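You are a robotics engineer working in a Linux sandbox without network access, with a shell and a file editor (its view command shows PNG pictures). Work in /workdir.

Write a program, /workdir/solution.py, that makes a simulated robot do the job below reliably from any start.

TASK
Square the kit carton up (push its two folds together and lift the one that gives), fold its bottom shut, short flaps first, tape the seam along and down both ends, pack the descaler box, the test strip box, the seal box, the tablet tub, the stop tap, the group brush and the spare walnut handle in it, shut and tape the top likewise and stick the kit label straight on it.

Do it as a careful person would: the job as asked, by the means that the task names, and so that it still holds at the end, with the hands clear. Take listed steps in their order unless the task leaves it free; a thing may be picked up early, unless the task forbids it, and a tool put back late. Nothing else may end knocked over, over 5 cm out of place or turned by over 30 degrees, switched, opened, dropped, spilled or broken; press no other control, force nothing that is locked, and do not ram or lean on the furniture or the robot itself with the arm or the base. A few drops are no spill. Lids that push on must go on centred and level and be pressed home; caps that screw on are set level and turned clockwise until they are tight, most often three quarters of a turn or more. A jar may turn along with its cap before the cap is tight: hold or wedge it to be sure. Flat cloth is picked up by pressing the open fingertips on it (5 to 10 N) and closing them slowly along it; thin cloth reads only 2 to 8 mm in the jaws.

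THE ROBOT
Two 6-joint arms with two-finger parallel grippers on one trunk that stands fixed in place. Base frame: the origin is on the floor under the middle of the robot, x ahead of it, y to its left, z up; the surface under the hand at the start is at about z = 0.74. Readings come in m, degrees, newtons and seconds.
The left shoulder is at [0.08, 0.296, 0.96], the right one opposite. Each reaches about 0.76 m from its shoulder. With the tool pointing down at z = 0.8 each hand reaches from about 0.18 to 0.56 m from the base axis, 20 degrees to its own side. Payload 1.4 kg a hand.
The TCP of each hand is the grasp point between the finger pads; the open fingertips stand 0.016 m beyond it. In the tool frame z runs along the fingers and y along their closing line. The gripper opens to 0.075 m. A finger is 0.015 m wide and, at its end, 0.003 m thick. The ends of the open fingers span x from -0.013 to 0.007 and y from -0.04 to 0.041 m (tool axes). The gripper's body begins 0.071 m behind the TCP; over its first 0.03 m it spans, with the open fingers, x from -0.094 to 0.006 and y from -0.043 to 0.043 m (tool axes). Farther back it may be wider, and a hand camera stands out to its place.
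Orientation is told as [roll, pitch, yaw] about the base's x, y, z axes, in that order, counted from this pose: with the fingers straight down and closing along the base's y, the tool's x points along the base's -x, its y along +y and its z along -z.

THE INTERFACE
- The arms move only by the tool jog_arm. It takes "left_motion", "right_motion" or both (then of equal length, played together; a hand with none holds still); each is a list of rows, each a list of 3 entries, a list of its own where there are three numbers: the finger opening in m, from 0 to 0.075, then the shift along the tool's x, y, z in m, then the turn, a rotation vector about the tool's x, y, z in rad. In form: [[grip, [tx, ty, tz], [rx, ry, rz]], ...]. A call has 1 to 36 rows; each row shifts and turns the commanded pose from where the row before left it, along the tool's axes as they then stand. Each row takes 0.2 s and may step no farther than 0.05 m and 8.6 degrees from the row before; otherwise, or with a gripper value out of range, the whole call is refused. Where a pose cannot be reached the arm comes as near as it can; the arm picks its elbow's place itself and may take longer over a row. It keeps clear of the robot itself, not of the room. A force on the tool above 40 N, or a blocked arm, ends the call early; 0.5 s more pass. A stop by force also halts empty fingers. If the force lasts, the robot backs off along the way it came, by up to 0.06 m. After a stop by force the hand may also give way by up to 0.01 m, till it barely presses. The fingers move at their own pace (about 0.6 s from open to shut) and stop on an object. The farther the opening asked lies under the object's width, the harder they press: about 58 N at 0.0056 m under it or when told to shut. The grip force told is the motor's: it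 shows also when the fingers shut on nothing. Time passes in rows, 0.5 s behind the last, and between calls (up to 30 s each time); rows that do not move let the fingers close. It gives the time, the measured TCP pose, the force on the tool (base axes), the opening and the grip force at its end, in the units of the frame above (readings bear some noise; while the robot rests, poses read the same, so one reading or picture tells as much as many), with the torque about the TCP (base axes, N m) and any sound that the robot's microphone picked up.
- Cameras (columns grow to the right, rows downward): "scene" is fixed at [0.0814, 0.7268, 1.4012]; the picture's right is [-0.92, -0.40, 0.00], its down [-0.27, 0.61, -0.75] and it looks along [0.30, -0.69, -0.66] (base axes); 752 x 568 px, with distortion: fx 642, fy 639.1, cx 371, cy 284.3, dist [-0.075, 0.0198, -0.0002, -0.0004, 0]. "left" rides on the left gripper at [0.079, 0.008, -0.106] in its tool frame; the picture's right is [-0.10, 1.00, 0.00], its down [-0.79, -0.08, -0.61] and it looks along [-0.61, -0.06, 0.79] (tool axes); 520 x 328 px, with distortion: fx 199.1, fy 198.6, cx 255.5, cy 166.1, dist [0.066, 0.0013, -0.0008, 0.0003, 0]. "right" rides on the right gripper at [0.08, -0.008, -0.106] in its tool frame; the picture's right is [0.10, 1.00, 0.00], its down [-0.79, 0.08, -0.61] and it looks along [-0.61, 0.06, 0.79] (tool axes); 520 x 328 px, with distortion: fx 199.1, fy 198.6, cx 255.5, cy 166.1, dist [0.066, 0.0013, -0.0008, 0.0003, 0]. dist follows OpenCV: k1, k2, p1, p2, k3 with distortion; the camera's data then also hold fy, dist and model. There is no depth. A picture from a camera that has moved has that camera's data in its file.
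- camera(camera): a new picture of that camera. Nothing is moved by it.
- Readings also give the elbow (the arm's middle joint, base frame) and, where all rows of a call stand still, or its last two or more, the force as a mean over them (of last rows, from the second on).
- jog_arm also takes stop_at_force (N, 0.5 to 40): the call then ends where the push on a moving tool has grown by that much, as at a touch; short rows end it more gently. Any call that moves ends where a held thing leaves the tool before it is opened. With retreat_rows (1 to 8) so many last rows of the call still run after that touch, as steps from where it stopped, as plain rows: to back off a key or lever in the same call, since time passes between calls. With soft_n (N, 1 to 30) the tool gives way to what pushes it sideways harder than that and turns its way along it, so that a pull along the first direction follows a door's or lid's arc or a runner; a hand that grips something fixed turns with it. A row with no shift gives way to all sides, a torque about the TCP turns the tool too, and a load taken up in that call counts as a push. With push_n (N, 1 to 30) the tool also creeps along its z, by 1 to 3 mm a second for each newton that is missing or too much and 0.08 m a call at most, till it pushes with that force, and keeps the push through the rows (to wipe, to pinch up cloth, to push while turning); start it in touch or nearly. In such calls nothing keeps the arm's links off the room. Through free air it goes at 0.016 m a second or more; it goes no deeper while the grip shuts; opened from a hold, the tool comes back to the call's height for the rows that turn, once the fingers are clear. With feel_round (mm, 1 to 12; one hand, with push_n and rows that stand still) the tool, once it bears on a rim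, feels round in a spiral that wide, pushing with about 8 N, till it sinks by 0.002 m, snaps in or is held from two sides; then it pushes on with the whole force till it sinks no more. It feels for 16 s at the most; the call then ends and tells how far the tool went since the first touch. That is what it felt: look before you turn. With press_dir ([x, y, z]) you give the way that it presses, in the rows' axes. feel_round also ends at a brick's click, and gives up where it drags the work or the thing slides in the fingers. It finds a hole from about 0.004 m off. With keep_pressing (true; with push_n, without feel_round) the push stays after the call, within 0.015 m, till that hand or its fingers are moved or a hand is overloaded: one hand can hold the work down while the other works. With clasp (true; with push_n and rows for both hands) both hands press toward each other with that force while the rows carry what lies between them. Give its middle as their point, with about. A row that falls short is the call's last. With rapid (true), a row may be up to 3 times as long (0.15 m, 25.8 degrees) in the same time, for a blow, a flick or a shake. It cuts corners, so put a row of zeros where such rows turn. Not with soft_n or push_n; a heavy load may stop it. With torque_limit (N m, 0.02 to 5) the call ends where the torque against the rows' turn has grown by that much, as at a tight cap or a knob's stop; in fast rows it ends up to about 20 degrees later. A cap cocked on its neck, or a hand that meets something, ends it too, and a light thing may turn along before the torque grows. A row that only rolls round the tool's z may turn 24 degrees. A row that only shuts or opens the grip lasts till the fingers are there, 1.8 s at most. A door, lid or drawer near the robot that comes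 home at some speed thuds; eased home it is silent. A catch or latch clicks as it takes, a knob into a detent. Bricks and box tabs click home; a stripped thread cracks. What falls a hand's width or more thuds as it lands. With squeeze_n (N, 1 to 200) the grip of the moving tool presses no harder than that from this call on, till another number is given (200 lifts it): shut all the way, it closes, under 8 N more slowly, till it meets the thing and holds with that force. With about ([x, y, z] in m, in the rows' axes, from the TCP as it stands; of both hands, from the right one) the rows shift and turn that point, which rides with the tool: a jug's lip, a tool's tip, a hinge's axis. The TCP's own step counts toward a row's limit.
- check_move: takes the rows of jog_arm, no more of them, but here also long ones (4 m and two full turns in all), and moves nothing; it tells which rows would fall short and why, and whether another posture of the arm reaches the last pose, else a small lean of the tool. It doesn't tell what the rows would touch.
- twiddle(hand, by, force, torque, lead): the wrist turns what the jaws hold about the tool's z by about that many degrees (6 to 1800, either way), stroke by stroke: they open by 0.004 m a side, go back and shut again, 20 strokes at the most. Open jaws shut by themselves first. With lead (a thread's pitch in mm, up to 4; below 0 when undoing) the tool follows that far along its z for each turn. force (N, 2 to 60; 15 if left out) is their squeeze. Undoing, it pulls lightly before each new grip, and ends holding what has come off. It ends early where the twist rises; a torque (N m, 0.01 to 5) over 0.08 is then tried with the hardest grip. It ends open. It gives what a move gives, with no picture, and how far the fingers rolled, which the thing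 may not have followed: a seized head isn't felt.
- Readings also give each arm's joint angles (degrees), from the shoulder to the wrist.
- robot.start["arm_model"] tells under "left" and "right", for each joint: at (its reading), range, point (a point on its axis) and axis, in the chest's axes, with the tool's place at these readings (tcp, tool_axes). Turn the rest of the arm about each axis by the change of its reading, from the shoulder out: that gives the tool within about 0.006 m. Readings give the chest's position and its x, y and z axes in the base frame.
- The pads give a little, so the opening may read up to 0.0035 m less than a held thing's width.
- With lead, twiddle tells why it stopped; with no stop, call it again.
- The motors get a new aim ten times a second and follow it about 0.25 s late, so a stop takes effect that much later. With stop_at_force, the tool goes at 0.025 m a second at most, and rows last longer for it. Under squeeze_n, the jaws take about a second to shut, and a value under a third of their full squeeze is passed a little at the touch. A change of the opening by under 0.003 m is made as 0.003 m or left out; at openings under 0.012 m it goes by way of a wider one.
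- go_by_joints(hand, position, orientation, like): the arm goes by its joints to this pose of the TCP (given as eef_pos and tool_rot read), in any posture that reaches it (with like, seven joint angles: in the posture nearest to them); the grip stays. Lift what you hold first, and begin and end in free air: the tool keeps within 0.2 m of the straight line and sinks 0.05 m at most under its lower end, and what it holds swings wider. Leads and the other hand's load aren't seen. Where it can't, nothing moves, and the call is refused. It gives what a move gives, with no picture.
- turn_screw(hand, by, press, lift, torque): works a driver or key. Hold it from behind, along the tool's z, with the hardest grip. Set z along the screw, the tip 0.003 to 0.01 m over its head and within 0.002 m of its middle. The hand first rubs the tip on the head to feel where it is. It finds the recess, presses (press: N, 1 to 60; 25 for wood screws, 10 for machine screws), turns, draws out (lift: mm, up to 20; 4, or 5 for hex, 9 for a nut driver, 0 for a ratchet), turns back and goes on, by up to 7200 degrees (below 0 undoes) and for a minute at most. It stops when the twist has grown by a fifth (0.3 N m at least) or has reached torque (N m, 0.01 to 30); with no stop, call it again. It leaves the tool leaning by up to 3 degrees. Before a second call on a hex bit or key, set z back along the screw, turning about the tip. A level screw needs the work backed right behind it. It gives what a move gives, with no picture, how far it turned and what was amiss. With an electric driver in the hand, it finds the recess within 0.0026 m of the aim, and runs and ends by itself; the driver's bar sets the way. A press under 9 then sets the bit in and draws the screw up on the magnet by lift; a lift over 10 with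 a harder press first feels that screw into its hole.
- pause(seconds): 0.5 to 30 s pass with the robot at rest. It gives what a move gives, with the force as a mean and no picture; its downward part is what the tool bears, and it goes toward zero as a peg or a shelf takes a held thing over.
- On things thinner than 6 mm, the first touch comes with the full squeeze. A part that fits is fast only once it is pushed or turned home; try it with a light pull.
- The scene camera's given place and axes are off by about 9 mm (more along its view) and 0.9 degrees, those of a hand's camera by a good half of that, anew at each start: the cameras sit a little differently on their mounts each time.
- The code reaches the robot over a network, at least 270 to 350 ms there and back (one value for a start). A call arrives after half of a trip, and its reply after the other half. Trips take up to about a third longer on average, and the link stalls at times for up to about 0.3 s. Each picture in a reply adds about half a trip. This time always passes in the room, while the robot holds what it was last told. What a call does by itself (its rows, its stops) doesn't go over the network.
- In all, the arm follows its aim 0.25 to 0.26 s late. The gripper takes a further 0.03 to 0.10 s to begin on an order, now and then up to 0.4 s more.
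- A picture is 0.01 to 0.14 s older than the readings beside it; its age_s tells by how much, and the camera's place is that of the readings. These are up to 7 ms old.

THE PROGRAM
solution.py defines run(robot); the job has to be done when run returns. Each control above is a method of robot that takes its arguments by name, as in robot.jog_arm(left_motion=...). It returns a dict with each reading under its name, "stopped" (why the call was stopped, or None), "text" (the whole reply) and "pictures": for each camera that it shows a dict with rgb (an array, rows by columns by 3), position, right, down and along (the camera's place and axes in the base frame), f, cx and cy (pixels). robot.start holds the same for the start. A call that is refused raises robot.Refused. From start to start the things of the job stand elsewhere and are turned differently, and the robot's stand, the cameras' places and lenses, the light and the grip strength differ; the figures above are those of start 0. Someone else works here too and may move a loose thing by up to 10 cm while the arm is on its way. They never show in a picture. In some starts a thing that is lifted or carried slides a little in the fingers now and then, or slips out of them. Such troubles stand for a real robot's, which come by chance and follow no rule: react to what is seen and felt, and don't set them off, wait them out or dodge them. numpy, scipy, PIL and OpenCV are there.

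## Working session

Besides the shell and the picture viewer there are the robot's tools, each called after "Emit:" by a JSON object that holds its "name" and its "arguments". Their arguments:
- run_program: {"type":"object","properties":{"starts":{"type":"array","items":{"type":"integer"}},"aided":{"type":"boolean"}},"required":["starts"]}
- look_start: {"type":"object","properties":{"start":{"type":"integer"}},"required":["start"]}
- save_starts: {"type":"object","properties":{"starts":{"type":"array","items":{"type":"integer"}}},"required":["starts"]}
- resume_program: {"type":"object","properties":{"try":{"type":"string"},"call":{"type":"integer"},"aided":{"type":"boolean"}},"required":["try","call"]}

Start 0 reads:
time_s: 0.0
left_eef_pos: [0.3734, 0.2232, 0.958]
left_tool_rot: [-0.5, -0.3, -0.1]
left_contact_force: [-0.1, -0.2, -0.3]
left_wrist_torque: [0.0, 0.0, -0.01]
left_finger_gap: 0.075
left_gripper_force: 0.2
left_joint angles: [11.9, 20.4, 0.0, 85.5, 73.8, 89.5, 11.9]
left_elbow: [0.1698, 0.277, 1.208]
right_eef_pos: [0.3085, -0.1278, 1.0114]
right_tool_rot: [0.4, 0.0, 0.0]
right_contact_force: [0.1, 0.8, 0.4]
right_wrist_torque: [0.0, -0.01, 0.01]
right_finger_gap: 0.075
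right_gripper_force: 0.1
right_joint angles: [30.4, 15.2, 0.0, 80.2, 84.4, 89.7, 30.4]
right_elbow: [0.1367, -0.2548, 1.2153]
chest position: [-0.0, 0.0001, 0.9599]
chest axes: [[1.0, -0.0004, 0.0], [0.0004, 1.0, 0.0], [0.0, 0.0, 1.0]]
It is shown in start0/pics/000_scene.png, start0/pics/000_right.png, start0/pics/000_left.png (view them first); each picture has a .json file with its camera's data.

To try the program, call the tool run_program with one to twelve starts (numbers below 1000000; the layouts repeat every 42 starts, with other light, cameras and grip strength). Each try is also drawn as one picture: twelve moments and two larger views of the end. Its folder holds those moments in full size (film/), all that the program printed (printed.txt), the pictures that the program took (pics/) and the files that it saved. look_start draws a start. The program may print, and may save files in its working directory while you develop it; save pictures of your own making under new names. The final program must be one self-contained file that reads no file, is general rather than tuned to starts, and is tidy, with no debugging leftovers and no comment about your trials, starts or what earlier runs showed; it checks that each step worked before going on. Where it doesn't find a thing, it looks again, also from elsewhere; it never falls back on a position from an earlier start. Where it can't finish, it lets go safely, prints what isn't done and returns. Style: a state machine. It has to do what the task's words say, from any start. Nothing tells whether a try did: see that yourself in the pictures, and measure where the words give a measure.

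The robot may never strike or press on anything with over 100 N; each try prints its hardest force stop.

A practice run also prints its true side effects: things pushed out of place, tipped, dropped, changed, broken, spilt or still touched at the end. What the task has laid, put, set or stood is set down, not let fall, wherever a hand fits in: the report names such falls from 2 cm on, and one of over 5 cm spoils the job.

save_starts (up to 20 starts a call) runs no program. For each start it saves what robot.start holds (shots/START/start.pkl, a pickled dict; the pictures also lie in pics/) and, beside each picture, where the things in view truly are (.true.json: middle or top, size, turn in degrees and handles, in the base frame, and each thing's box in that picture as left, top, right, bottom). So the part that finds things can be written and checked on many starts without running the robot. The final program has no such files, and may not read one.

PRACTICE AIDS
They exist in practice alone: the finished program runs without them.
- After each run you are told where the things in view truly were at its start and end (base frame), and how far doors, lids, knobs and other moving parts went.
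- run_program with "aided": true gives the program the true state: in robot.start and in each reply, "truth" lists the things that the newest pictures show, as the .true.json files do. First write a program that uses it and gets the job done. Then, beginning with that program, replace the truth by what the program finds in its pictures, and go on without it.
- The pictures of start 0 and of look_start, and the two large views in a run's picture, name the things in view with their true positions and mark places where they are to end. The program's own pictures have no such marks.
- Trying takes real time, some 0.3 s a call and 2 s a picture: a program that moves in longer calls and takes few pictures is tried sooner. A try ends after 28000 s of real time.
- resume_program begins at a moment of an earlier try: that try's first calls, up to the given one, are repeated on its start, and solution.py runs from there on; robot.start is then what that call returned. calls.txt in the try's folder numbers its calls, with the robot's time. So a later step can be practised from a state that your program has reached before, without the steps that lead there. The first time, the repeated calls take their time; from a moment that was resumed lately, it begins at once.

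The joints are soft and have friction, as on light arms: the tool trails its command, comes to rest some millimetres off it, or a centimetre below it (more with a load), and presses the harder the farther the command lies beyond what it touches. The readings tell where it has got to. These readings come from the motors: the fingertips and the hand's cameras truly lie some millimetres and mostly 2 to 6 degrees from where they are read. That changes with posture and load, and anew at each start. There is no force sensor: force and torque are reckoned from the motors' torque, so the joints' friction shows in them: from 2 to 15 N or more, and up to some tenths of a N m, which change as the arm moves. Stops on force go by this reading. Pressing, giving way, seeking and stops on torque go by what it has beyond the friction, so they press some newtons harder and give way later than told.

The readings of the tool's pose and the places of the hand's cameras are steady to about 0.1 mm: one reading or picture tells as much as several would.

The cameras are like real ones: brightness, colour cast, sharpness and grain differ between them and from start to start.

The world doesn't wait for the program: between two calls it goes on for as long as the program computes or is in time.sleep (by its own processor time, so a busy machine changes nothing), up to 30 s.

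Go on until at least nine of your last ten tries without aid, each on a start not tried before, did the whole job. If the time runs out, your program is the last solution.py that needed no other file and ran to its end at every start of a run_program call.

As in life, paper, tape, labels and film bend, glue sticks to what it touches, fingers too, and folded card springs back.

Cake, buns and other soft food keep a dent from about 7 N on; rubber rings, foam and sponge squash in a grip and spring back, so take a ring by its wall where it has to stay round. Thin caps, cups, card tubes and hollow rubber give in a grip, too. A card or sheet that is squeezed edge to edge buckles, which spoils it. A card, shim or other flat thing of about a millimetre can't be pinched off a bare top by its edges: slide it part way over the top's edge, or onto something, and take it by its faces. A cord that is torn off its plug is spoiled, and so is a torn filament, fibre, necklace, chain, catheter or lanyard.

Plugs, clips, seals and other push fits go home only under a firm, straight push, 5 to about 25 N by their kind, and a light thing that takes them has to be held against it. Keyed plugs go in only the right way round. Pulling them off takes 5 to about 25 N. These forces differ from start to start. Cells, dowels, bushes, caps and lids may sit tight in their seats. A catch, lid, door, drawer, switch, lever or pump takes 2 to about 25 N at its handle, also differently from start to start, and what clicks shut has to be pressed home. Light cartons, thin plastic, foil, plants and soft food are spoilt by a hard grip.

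```bash
cd /workdir; ls -laR . | head -50; cat start0/pics/*.json; nproc; free -g; python3 -V
```

```text
.:
total 16
drwxr-xr-x  4 agent agent 4096 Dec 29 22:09 .
drwxr-xr-x 22 root  root  4096 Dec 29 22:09 ..
drwxr-xr-x  2 agent agent 4096 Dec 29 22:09 pics
drwxr-xr-x  3 agent agent 4096 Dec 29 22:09 start0

./pics:
total 8
drwxr-xr-x 2 agent agent 4096 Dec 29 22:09 .
drwxr-xr-x 4 agent agent 4096 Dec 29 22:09 ..

./start0:
total 12
drwxr-xr-x 3 agent agent 4096 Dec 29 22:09 .
drwxr-xr-x 4 agent agent 4096 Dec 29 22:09 ..
drwxr-xr-x 2 agent agent 4096 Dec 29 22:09 pics

./start0/pics:
total 1144
drwxr-xr-x 2 agent agent   4096 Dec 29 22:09 .
drwxr-xr-x 3 agent agent   4096 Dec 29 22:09 ..
-rw-r--r-- 1 agent agent    277 Jan  1  1970 000_left.json
-rw-r--r-- 1 agent agent 209759 Jan  1  1970 000_left.png
-rw-r--r-- 1 agent agent    276 Jan  1  1970 000_right.json
-rw-r--r-- 1 agent agent 270846 Jan  1  1970 000_right.png
-rw-r--r-- 1 agent agent    278 Jan  1  1970 000_scene.json
-rw-r--r-- 1 agent agent 660213 Jan  1  1970 000_scene.png
{"position": [0.2942, 0.2324, 1.0637], "right": [0.0981, 0.9951, -0.0091], "down": [0.7842, -0.0717, 0.6164], "along": [0.6127, -0.0675, -0.7874], "f": 199.1, "cx": 255.5, "cy": 166.1, "fy": 198.6, "dist": [0.066, 0.0013, -0.0008, 0.0003, 0], "model": "radial", "age_s": 0.018}{"position": [0.2286, -0.1361, 1.1168], "right": [-0.0978, 0.9952, 0.0066], "down": [0.7865, 0.0732, 0.6133], "along": [0.6098, 0.0651, -0.7898], "f": 199.1, "cx": 255.5, "cy": 166.1, "fy": 198.6, "dist": [0.066, 0.0013, -0.0008, 0.0003, 0], "model": "radial", "age_s": 0.047}{"position": [0.0814, 0.7268, 1.4012], "right": [-0.9156, -0.4021, 0.0], "down": [-0.2667, 0.6073, -0.7484], "along": [0.3009, -0.6853, -0.6632], "f": 642.0, "cx": 371.0, "cy": 284.3, "fy": 639.1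, "dist": [-0.075, 0.0198, -0.0002, -0.0004, 0], "model": "radial", "age_s": 0.059}2
               total        used        free      shared  buff/cache   available
Mem:               3           0           3           0           0           3
Swap:              0           0           0
Python 3.13.15
```

View /workdir/start0/pics/000_scene.png

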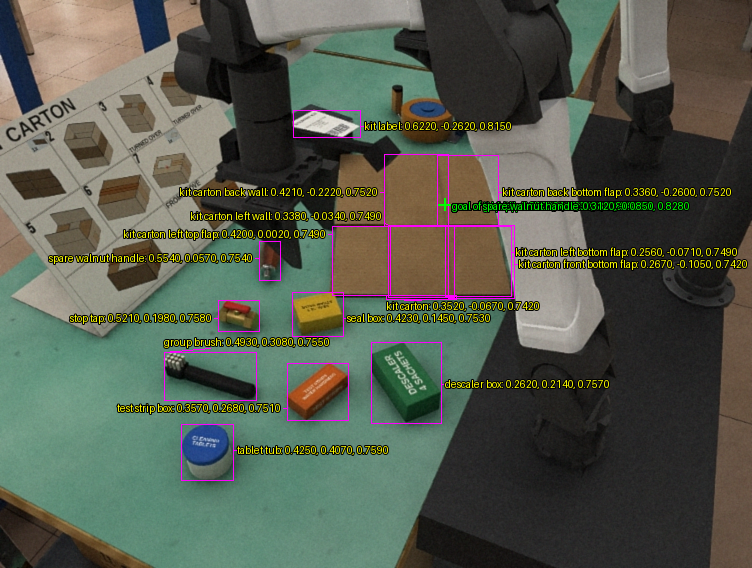

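View /workdir/start0/pics/000_right.png

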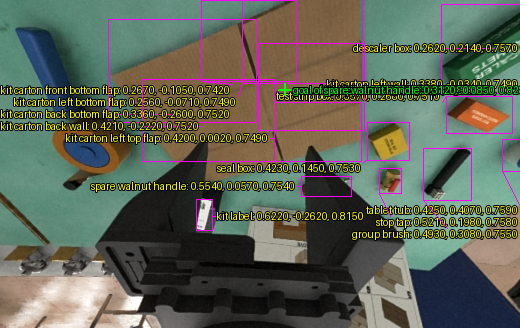

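View /workdir/start0/pics/000_left.png

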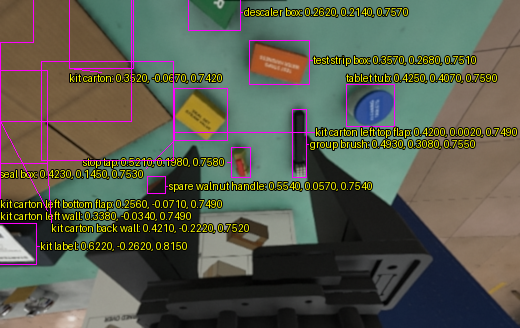

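Emit:
{"name": "save_starts", "arguments": {"starts": [0,1,2,3,4,5,6,7,8,9,10,11,12,13,14,15,16,17,18,19]}}

```text
shots/0: start.pkl, pics/000_scene.true.json, pics/000_right.true.json, pics/000_left.true.json
shots/1: start.pkl, pics/000_scene.true.json, pics/000_right.true.json, pics/000_left.true.json
shots/2: start.pkl, pics/000_scene.true.json, pics/000_right.true.json, pics/000_left.true.json
shots/3: start.pkl, pics/000_scene.true.json, pics/000_right.true.json, pics/000_left.true.json
shots/4: start.pkl, pics/000_scene.true.json, pics/000_right.true.json, pics/000_left.true.json
shots/5: start.pkl, pics/000_scene.true.json, pics/000_right.true.json, pics/000_left.true.json
shots/6: start.pkl, pics/000_scene.true.json, pics/000_right.true.json, pics/000_left.true.json
shots/7: start.pkl, pics/000_scene.true.json, pics/000_right.true.json, pics/000_left.true.json
shots/8: start.pkl, pics/000_scene.true.json, pics/000_right.true.json, pics/000_left.true.json
shots/9: start.pkl, pics/000_scene.true.json, pics/000_right.true.json, pics/000_left.true.json
shots/10: start.pkl, pics/000_scene.true.json, pics/000_right.true.json, pics/000_left.true.json
shots/11: start.pkl, pics/000_scene.true.json, pics/000_right.true.json, pics/000_left.true.json
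shots/12: start.pkl, pics/000_scene.true.json, pics/000_right.true.json, pics/000_left.true.json
shots/13: start.pkl, pics/000_scene.true.json, pics/000_right.true.json, pics/000_left.true.json
shots/14: start.pkl, pics/000_scene.true.json, pics/000_right.true.json, pics/000_left.true.json
shots/15: start.pkl, pics/000_scene.true.json, pics/000_right.true.json, pics/000_left.true.json
shots/16: start.pkl, pics/000_scene.true.json, pics/000_right.true.json, pics/000_left.true.json
shots/17: start.pkl, pics/000_scene.true.json, pics/000_right.true.json, pics/000_left.true.json
shots/18: start.pkl, pics/000_scene.true.json, pics/000_right.true.json, pics/000_left.true.json
shots/19: start.pkl, pics/000_scene.true.json, pics/000_right.true.json, pics/000_left.true.json
```

Emit:
{"name": "look_start", "arguments": {"start": 1}}

```text
time_s: 0.0
left_eef_pos: [0.336, 0.2094, 0.9801]
left_tool_rot: [0.4, 0.0, 0.0]
left_contact_force: [-0.1, 0.8, -1.2]
left_wrist_torque: [-0.01, -0.03, 0.0]
left_finger_gap: 0.075
left_gripper_force: 0.0
left_joint angles: [16.0, 13.2, 0.0, 89.7, 77.1, 90.4, 16.0]
left_elbow: [0.137, 0.2781, 1.2169]
right_eef_pos: [0.3212, -0.0934, 0.9581]
right_tool_rot: [0.4, -0.3, 0.1]
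right_contact_force: [0.4, -0.3, 0.6]
right_wrist_torque: [0.03, -0.01, 0.01]
right_finger_gap: 0.075
right_gripper_force: 0.1
right_joint angles: [34.1, 21.0, 0.0, 84.5, 74.0, 89.9, 34.0]
right_elbow: [0.1549, -0.2362, 1.2059]
chest position: [0.0, 0.0001, 0.9599]
chest axes: [[1.0, -0.0004, 0.0], [0.0004, 1.0, 0.0], [0.0, 0.0, 1.0]]
pictures: runs/002_start1/pics/000_scene.png, runs/002_start1/pics/000_right.png, runs/002_start1/pics/000_left.png
```

```bash
cd /workdir; ls -R shots/0 runs; python3 -c "
import json
d=json.load(open('shots/0/pics/000_scene.true.json'))
print(type(d))
for x in (d if isinstance(d,list) else d.items()): print(x)
"; python3 -c "
import pickle
d=pickle.load(open('shots/0/start.pkl','rb'))
for k,v in d.items():
    if k=='pictures':
        for c,p in v.items(): print(c,{a:(b if a!='rgb' else b.shape) for a,b in p.items()})
    else: print(k,v)
"; pip list 2>/dev/null
```

```text
runs:
002_start1

runs/002_start1:
pics

runs/002_start1/pics:
000_left.json
000_left.png
000_right.json
000_right.png
000_scene.json
000_scene.png

shots/0:
pics
start.pkl

shots/0/pics:
000_left.json
000_left.png
000_left.true.json
000_right.json
000_right.png
000_right.true.json
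000_scene.json
000_scene.png
000_scene.true.json
<class 'dict'>
('time_s', 0.0)
('things', [{'name': 'kit carton', 'centre': [0.352, -0.067, 0.742], 'size': [0.24, 0.101, 0.004], 'yaw': -66.0, 'tilt': 0, 'foot_top_z': [0.74, 0.743], 'box': [386, 295, 456, 299]}, {'name': 'descaler box', 'centre': [0.262, 0.214, 0.757], 'size': [0.095, 0.048, 0.034], 'yaw': -39.0, 'tilt': 0, 'foot_top_z': [0.74, 0.774], 'box': [371, 342, 441, 423]}, {'name': 'kit carton inside', 'top': [0.312, -0.085, 0.828], 'size': [0.228, 0.158], 'yaw': -66.0}, {'name': 'test strip box', 'centre': [0.357, 0.268, 0.751], 'size': [0.075, 0.034, 0.022], 'yaw': -107.0, 'tilt': 0, 'foot_top_z': [0.74, 0.762], 'box': [287, 363, 348, 420]}, {'name': 'seal box', 'centre': [0.423, 0.145, 0.753], 'size': [0.06, 0.05, 0.026], 'yaw': 42.0, 'tilt': 0, 'foot_top_z': [0.74, 0.766], 'box': [292, 292, 343, 336]}, {'name': 'tablet tub', 'centre': [0.425, 0.407, 0.759], 'size': [0.052, 0.052, 0.039], 'yaw': -164.0, 'tilt': 0, 'foot_top_z': [0.74, 0.779], 'box': [181, 424, 233, 480]}, {'name': 'stop tap', 'centre': [0.521, 0.198, 0.758], 'size': [0.052, 0.024, 0.036], 'yaw': -175.0, 'tilt': 0, 'foot_top_z': [0.74, 0.776], 'box': [218, 300, 259, 331]}, {'name': 'group brush', 'centre': [0.493, 0.308, 0.755], 'size': [0.127, 0.022, 0.03], 'yaw': 4.0, 'tilt': 0, 'foot_top_z': [0.74, 0.77], 'box': [164, 352, 256, 400]}, {'name': 'spare walnut handle', 'centre': [0.554, 0.057, 0.754], 'size': [0.115, 0.032, 0.028], 'yaw': 116.0, 'tilt': 0, 'foot_top_z': [0.74, 0.768], 'box': [259, 241, 280, 280]}, {'name': 'kit label', 'centre': [0.622, -0.262, 0.815], 'size': [0.076, 0.114, 0.0], 'yaw': -102.0, 'tilt': 0, 'foot_top_z': [0.814, 0.816], 'box': [293, 110, 360, 137]}, {'name': 'kit carton front bottom flap', 'centre': [0.267, -0.105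, 0.742], 'handles': [[0.219, -0.083, 0.742]], 'moves': 'turns', 'axis': [-0.41, 0.91, 0.0], 'pivot': [0.306, -0.087, 0.742], 'now': 0.0, 'shut_open': [90.0, 0.0], 'box': [448, 225, 514, 298]}, {'name': 'kit carton left bottom flap', 'centre': [0.256, -0.071, 0.749], 'handles': [[0.235, -0.11, 0.75]], 'moves': 'turns', 'axis': [0.41, -0.91, 0.03], 'pivot': [0.295, -0.053, 0.749], 'now': 0.0, 'shut_open': [90.0, 0.0], 'box': [445, 226, 511, 296]}, {'name': 'kit carton left wall', 'centre': [0.338, -0.034, 0.749], 'moves': 'turns', 'axis': [-0.91, -0.41, 0.0], 'pivot': [0.373, -0.112, 0.75], 'now': 2.0, 'shut_open': [90.0, 0.0], 'box': [388, 225, 454, 297]}, {'name': 'kit carton back bottom flap', 'centre': [0.336, -0.26, 0.752], 'handles': [[0.32, -0.31, 0.752]], 'moves': 'turns', 'axis': [0.41, -0.91, 0.0], 'pivot': [0.375, -0.242, 0.752], 'now': 0.0, 'shut_open': [90.0, 0.0], 'box': [437, 155, 498, 226]}, {'name': 'kit carton back wall', 'centre': [0.421, -0.222, 0.752], 'moves': 'turns', 'axis': [-0.91, -0.41, 0.0], 'pivot': [0.47, -0.331, 0.75], 'now': 178.0, 'shut_open': [90.0, 0.0], 'box': [384, 154, 448, 226]}, {'name': 'kit carton left top flap', 'centre': [0.42, 0.002, 0.749], 'handles': [[0.452, 0.016, 0.749]], 'moves': 'turns', 'axis': [-0.41, 0.91, -0.03], 'pivot': [0.381, -0.015, 0.749], 'now': 0.0, 'shut_open': [90.0, 0.0], 'box': [332, 226, 390, 295]}])
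stopped None
text time_s: 0.0
left_eef_pos: [0.3734, 0.2232, 0.958]
left_tool_rot: [-0.5, -0.3, -0.1]
left_contact_force: [-0.1, -0.2, -0.3]
left_wrist_torque: [0.0, 0.0, -0.01]
left_finger_gap: 0.075
left_gripper_force: 0.2
left_joint angles: [11.9, 20.4, 0.0, 85.5, 73.8, 89.5, 11.9]
left_elbow: [0.1698, 0.277, 1.208]
right_eef_pos: [0.3085, -0.1278, 1.0114]
right_tool_rot: [0.4, 0.0, 0.0]
right_contact_force: [0.1, 0.8, 0.4]
right_wrist_torque: [0.0, -0.01, 0.01]
right_finger_gap: 0.075
right_gripper_force: 0.1
right_joint angles: [30.4, 15.2, 0.0, 80.2, 84.4, 89.7, 30.4]
right_elbow: [0.1367, -0.2548, 1.2153]
chest position: [-0.0, 0.0001, 0.9599]
chest axes: [[1.0, -0.0004, 0.0], [0.0004, 1.0, 0.0], [0.0, 0.0, 1.0]]
time_s 0.0
left_eef_pos [0.3734, 0.2232, 0.958]
left_tool_rot [-0.5, -0.3, -0.1]
left_contact_force [-0.1, -0.2, -0.3]
left_wrist_torque [0.0, 0.0, -0.01]
left_finger_gap 0.075
left_gripper_force 0.2
left_joint angles [11.9, 20.4, 0.0, 85.5, 73.8, 89.5, 11.9]
left_elbow [0.1698, 0.277, 1.208]
right_eef_pos [0.3085, -0.1278, 1.0114]
right_tool_rot [0.4, 0.0, 0.0]
right_contact_force [0.1, 0.8, 0.4]
right_wrist_torque [0.0, -0.01, 0.01]
right_finger_gap 0.075
right_gripper_force 0.1
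right_joint angles [30.4, 15.2, 0.0, 80.2, 84.4, 89.7, 30.4]
right_elbow [0.1367, -0.2548, 1.2153]
chest position [-0.0, 0.0001, 0.9599]
chest axes [[1.0, -0.0004, 0.0], [0.0004, 1.0, 0.0], [0.0, 0.0, 1.0]]
scene {'position': array([0.0814, 0.7268, 1.4012]), 'right': array([-0.9156, -0.4021,  0.    ]), 'down': array([-0.2667,  0.6073, -0.7484]), 'along': array([ 0.3009, -0.6853, -0.6632]), 'f': 642.0, 'cx': 371.0, 'cy': 284.3, 'fy': 639.1, 'dist': array([-0.075 ,  0.0198, -0.0002, -0.0004,  0.    ]), 'model': 'radial', 'age_s': 0.059, 'rgb': (568, 752, 3)}
right {'position': array([ 0.2286, -0.1361,  1.1168]), 'right': array([-0.0978,  0.9952,  0.0066]), 'down': array([0.7865, 0.0732, 0.6133]), 'along': array([ 0.6098,  0.0651, -0.7898]), 'f': 199.1, 'cx': 255.5, 'cy': 166.1, 'fy': 198.6, 'dist': array([ 0.066 ,  0.0013, -0.0008,  0.0003,  0.    ]), 'model': 'radial', 'age_s': 0.047, 'rgb': (328, 520, 3)}
left {'position': array([0.2942, 0.2324, 1.0637]), 'right': array([ 0.0981,  0.9951, -0.0091]), 'down': array([ 0.7842, -0.0717,  0.6164]), 'along': array([ 0.6127, -0.0675, -0.7874]), 'f': 199.1, 'cx': 255.5, 'cy': 166.1, 'fy': 198.6, 'dist': array([ 0.066 ,  0.0013, -0.0008,  0.0003,  0.    ]), 'model': 'radial', 'age_s': 0.018, 'rgb': (328, 520, 3)}
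arm_model {'left': {'at': [11.9, 20.36, 0.0, 85.46, 73.82, 89.53, 11.87], 'range': [[-148.0, 173.0], [-88.0, 118.0], [0.0, 0.0], [2.0, 175.0], [-88.0, 88.0], [2.0, 178.0], [-118.0, 118.0]], 'point': [[0.06, 0.3, -0.0409], [0.0796, 0.2959, 0.0], [0.0796, 0.2959, 0.0], [0.1695, 0.2769, 0.2475], [0.4161, 0.2249, 0.2384], [0.4552, 0.2167, 0.1647], [0.4167, 0.2245, 0.1291]], 'axis': [[0.0, 0.0, -1.0], [0.2062, 0.9785, 0.0], [0.0, 0.0, 0.0], [0.2062, 0.9785, 0.0], [0.2062, 0.9785, 0.0], [0.9785, -0.2062, 0.0062], [-0.0044, 0.0093, 0.9999]], 'slides': [False, False, False, False, False, False, False], 'tcp': [0.3733, 0.2233, -0.002], 'tool_axes': [[-1.0, 0.0006, -0.0044], [0.0006, 1.0, -0.0093], [0.0044, -0.0093, -0.9999]]}, 'right': {'at': [30.38, 15.16, 0.0, 80.21, 84.41, 89.7, 30.38], 'range': [[-148.0, 173.0], [-88.0, 118.0], [0.0, 0.0], [2.0, 175.0], [-88.0, 88.0], [2.0, 178.0], [-118.0, 118.0]], 'point': [[0.06, -0.3, -0.0409], [0.0772, -0.2899, 0.0], [0.0772, -0.2899, 0.0], [0.1368, -0.255, 0.2548], [0.3521, -0.1288, 0.2916], [0.3864, -0.1087, 0.2178], [0.3524, -0.1284, 0.1823]], 'axis': [[0.0, 0.0, 1.0], [-0.5057, 0.8627, 0.0], [0.0, 0.0, 0.0], [-0.5057, 0.8627, 0.0], [-0.5057, 0.8627, 0.0], [-0.8627, -0.5057, -0.004], [0.0008, 0.0066, -1.0]], 'slides': [False, False, False, False, False, False, False], 'tcp': [0.3085, -0.1275, 0.0513], 'tool_axes': [[-1.0, 0.0, -0.0008], [0.0, 1.0, 0.0066], [0.0008, 0.0066, -1.0]]}}
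```

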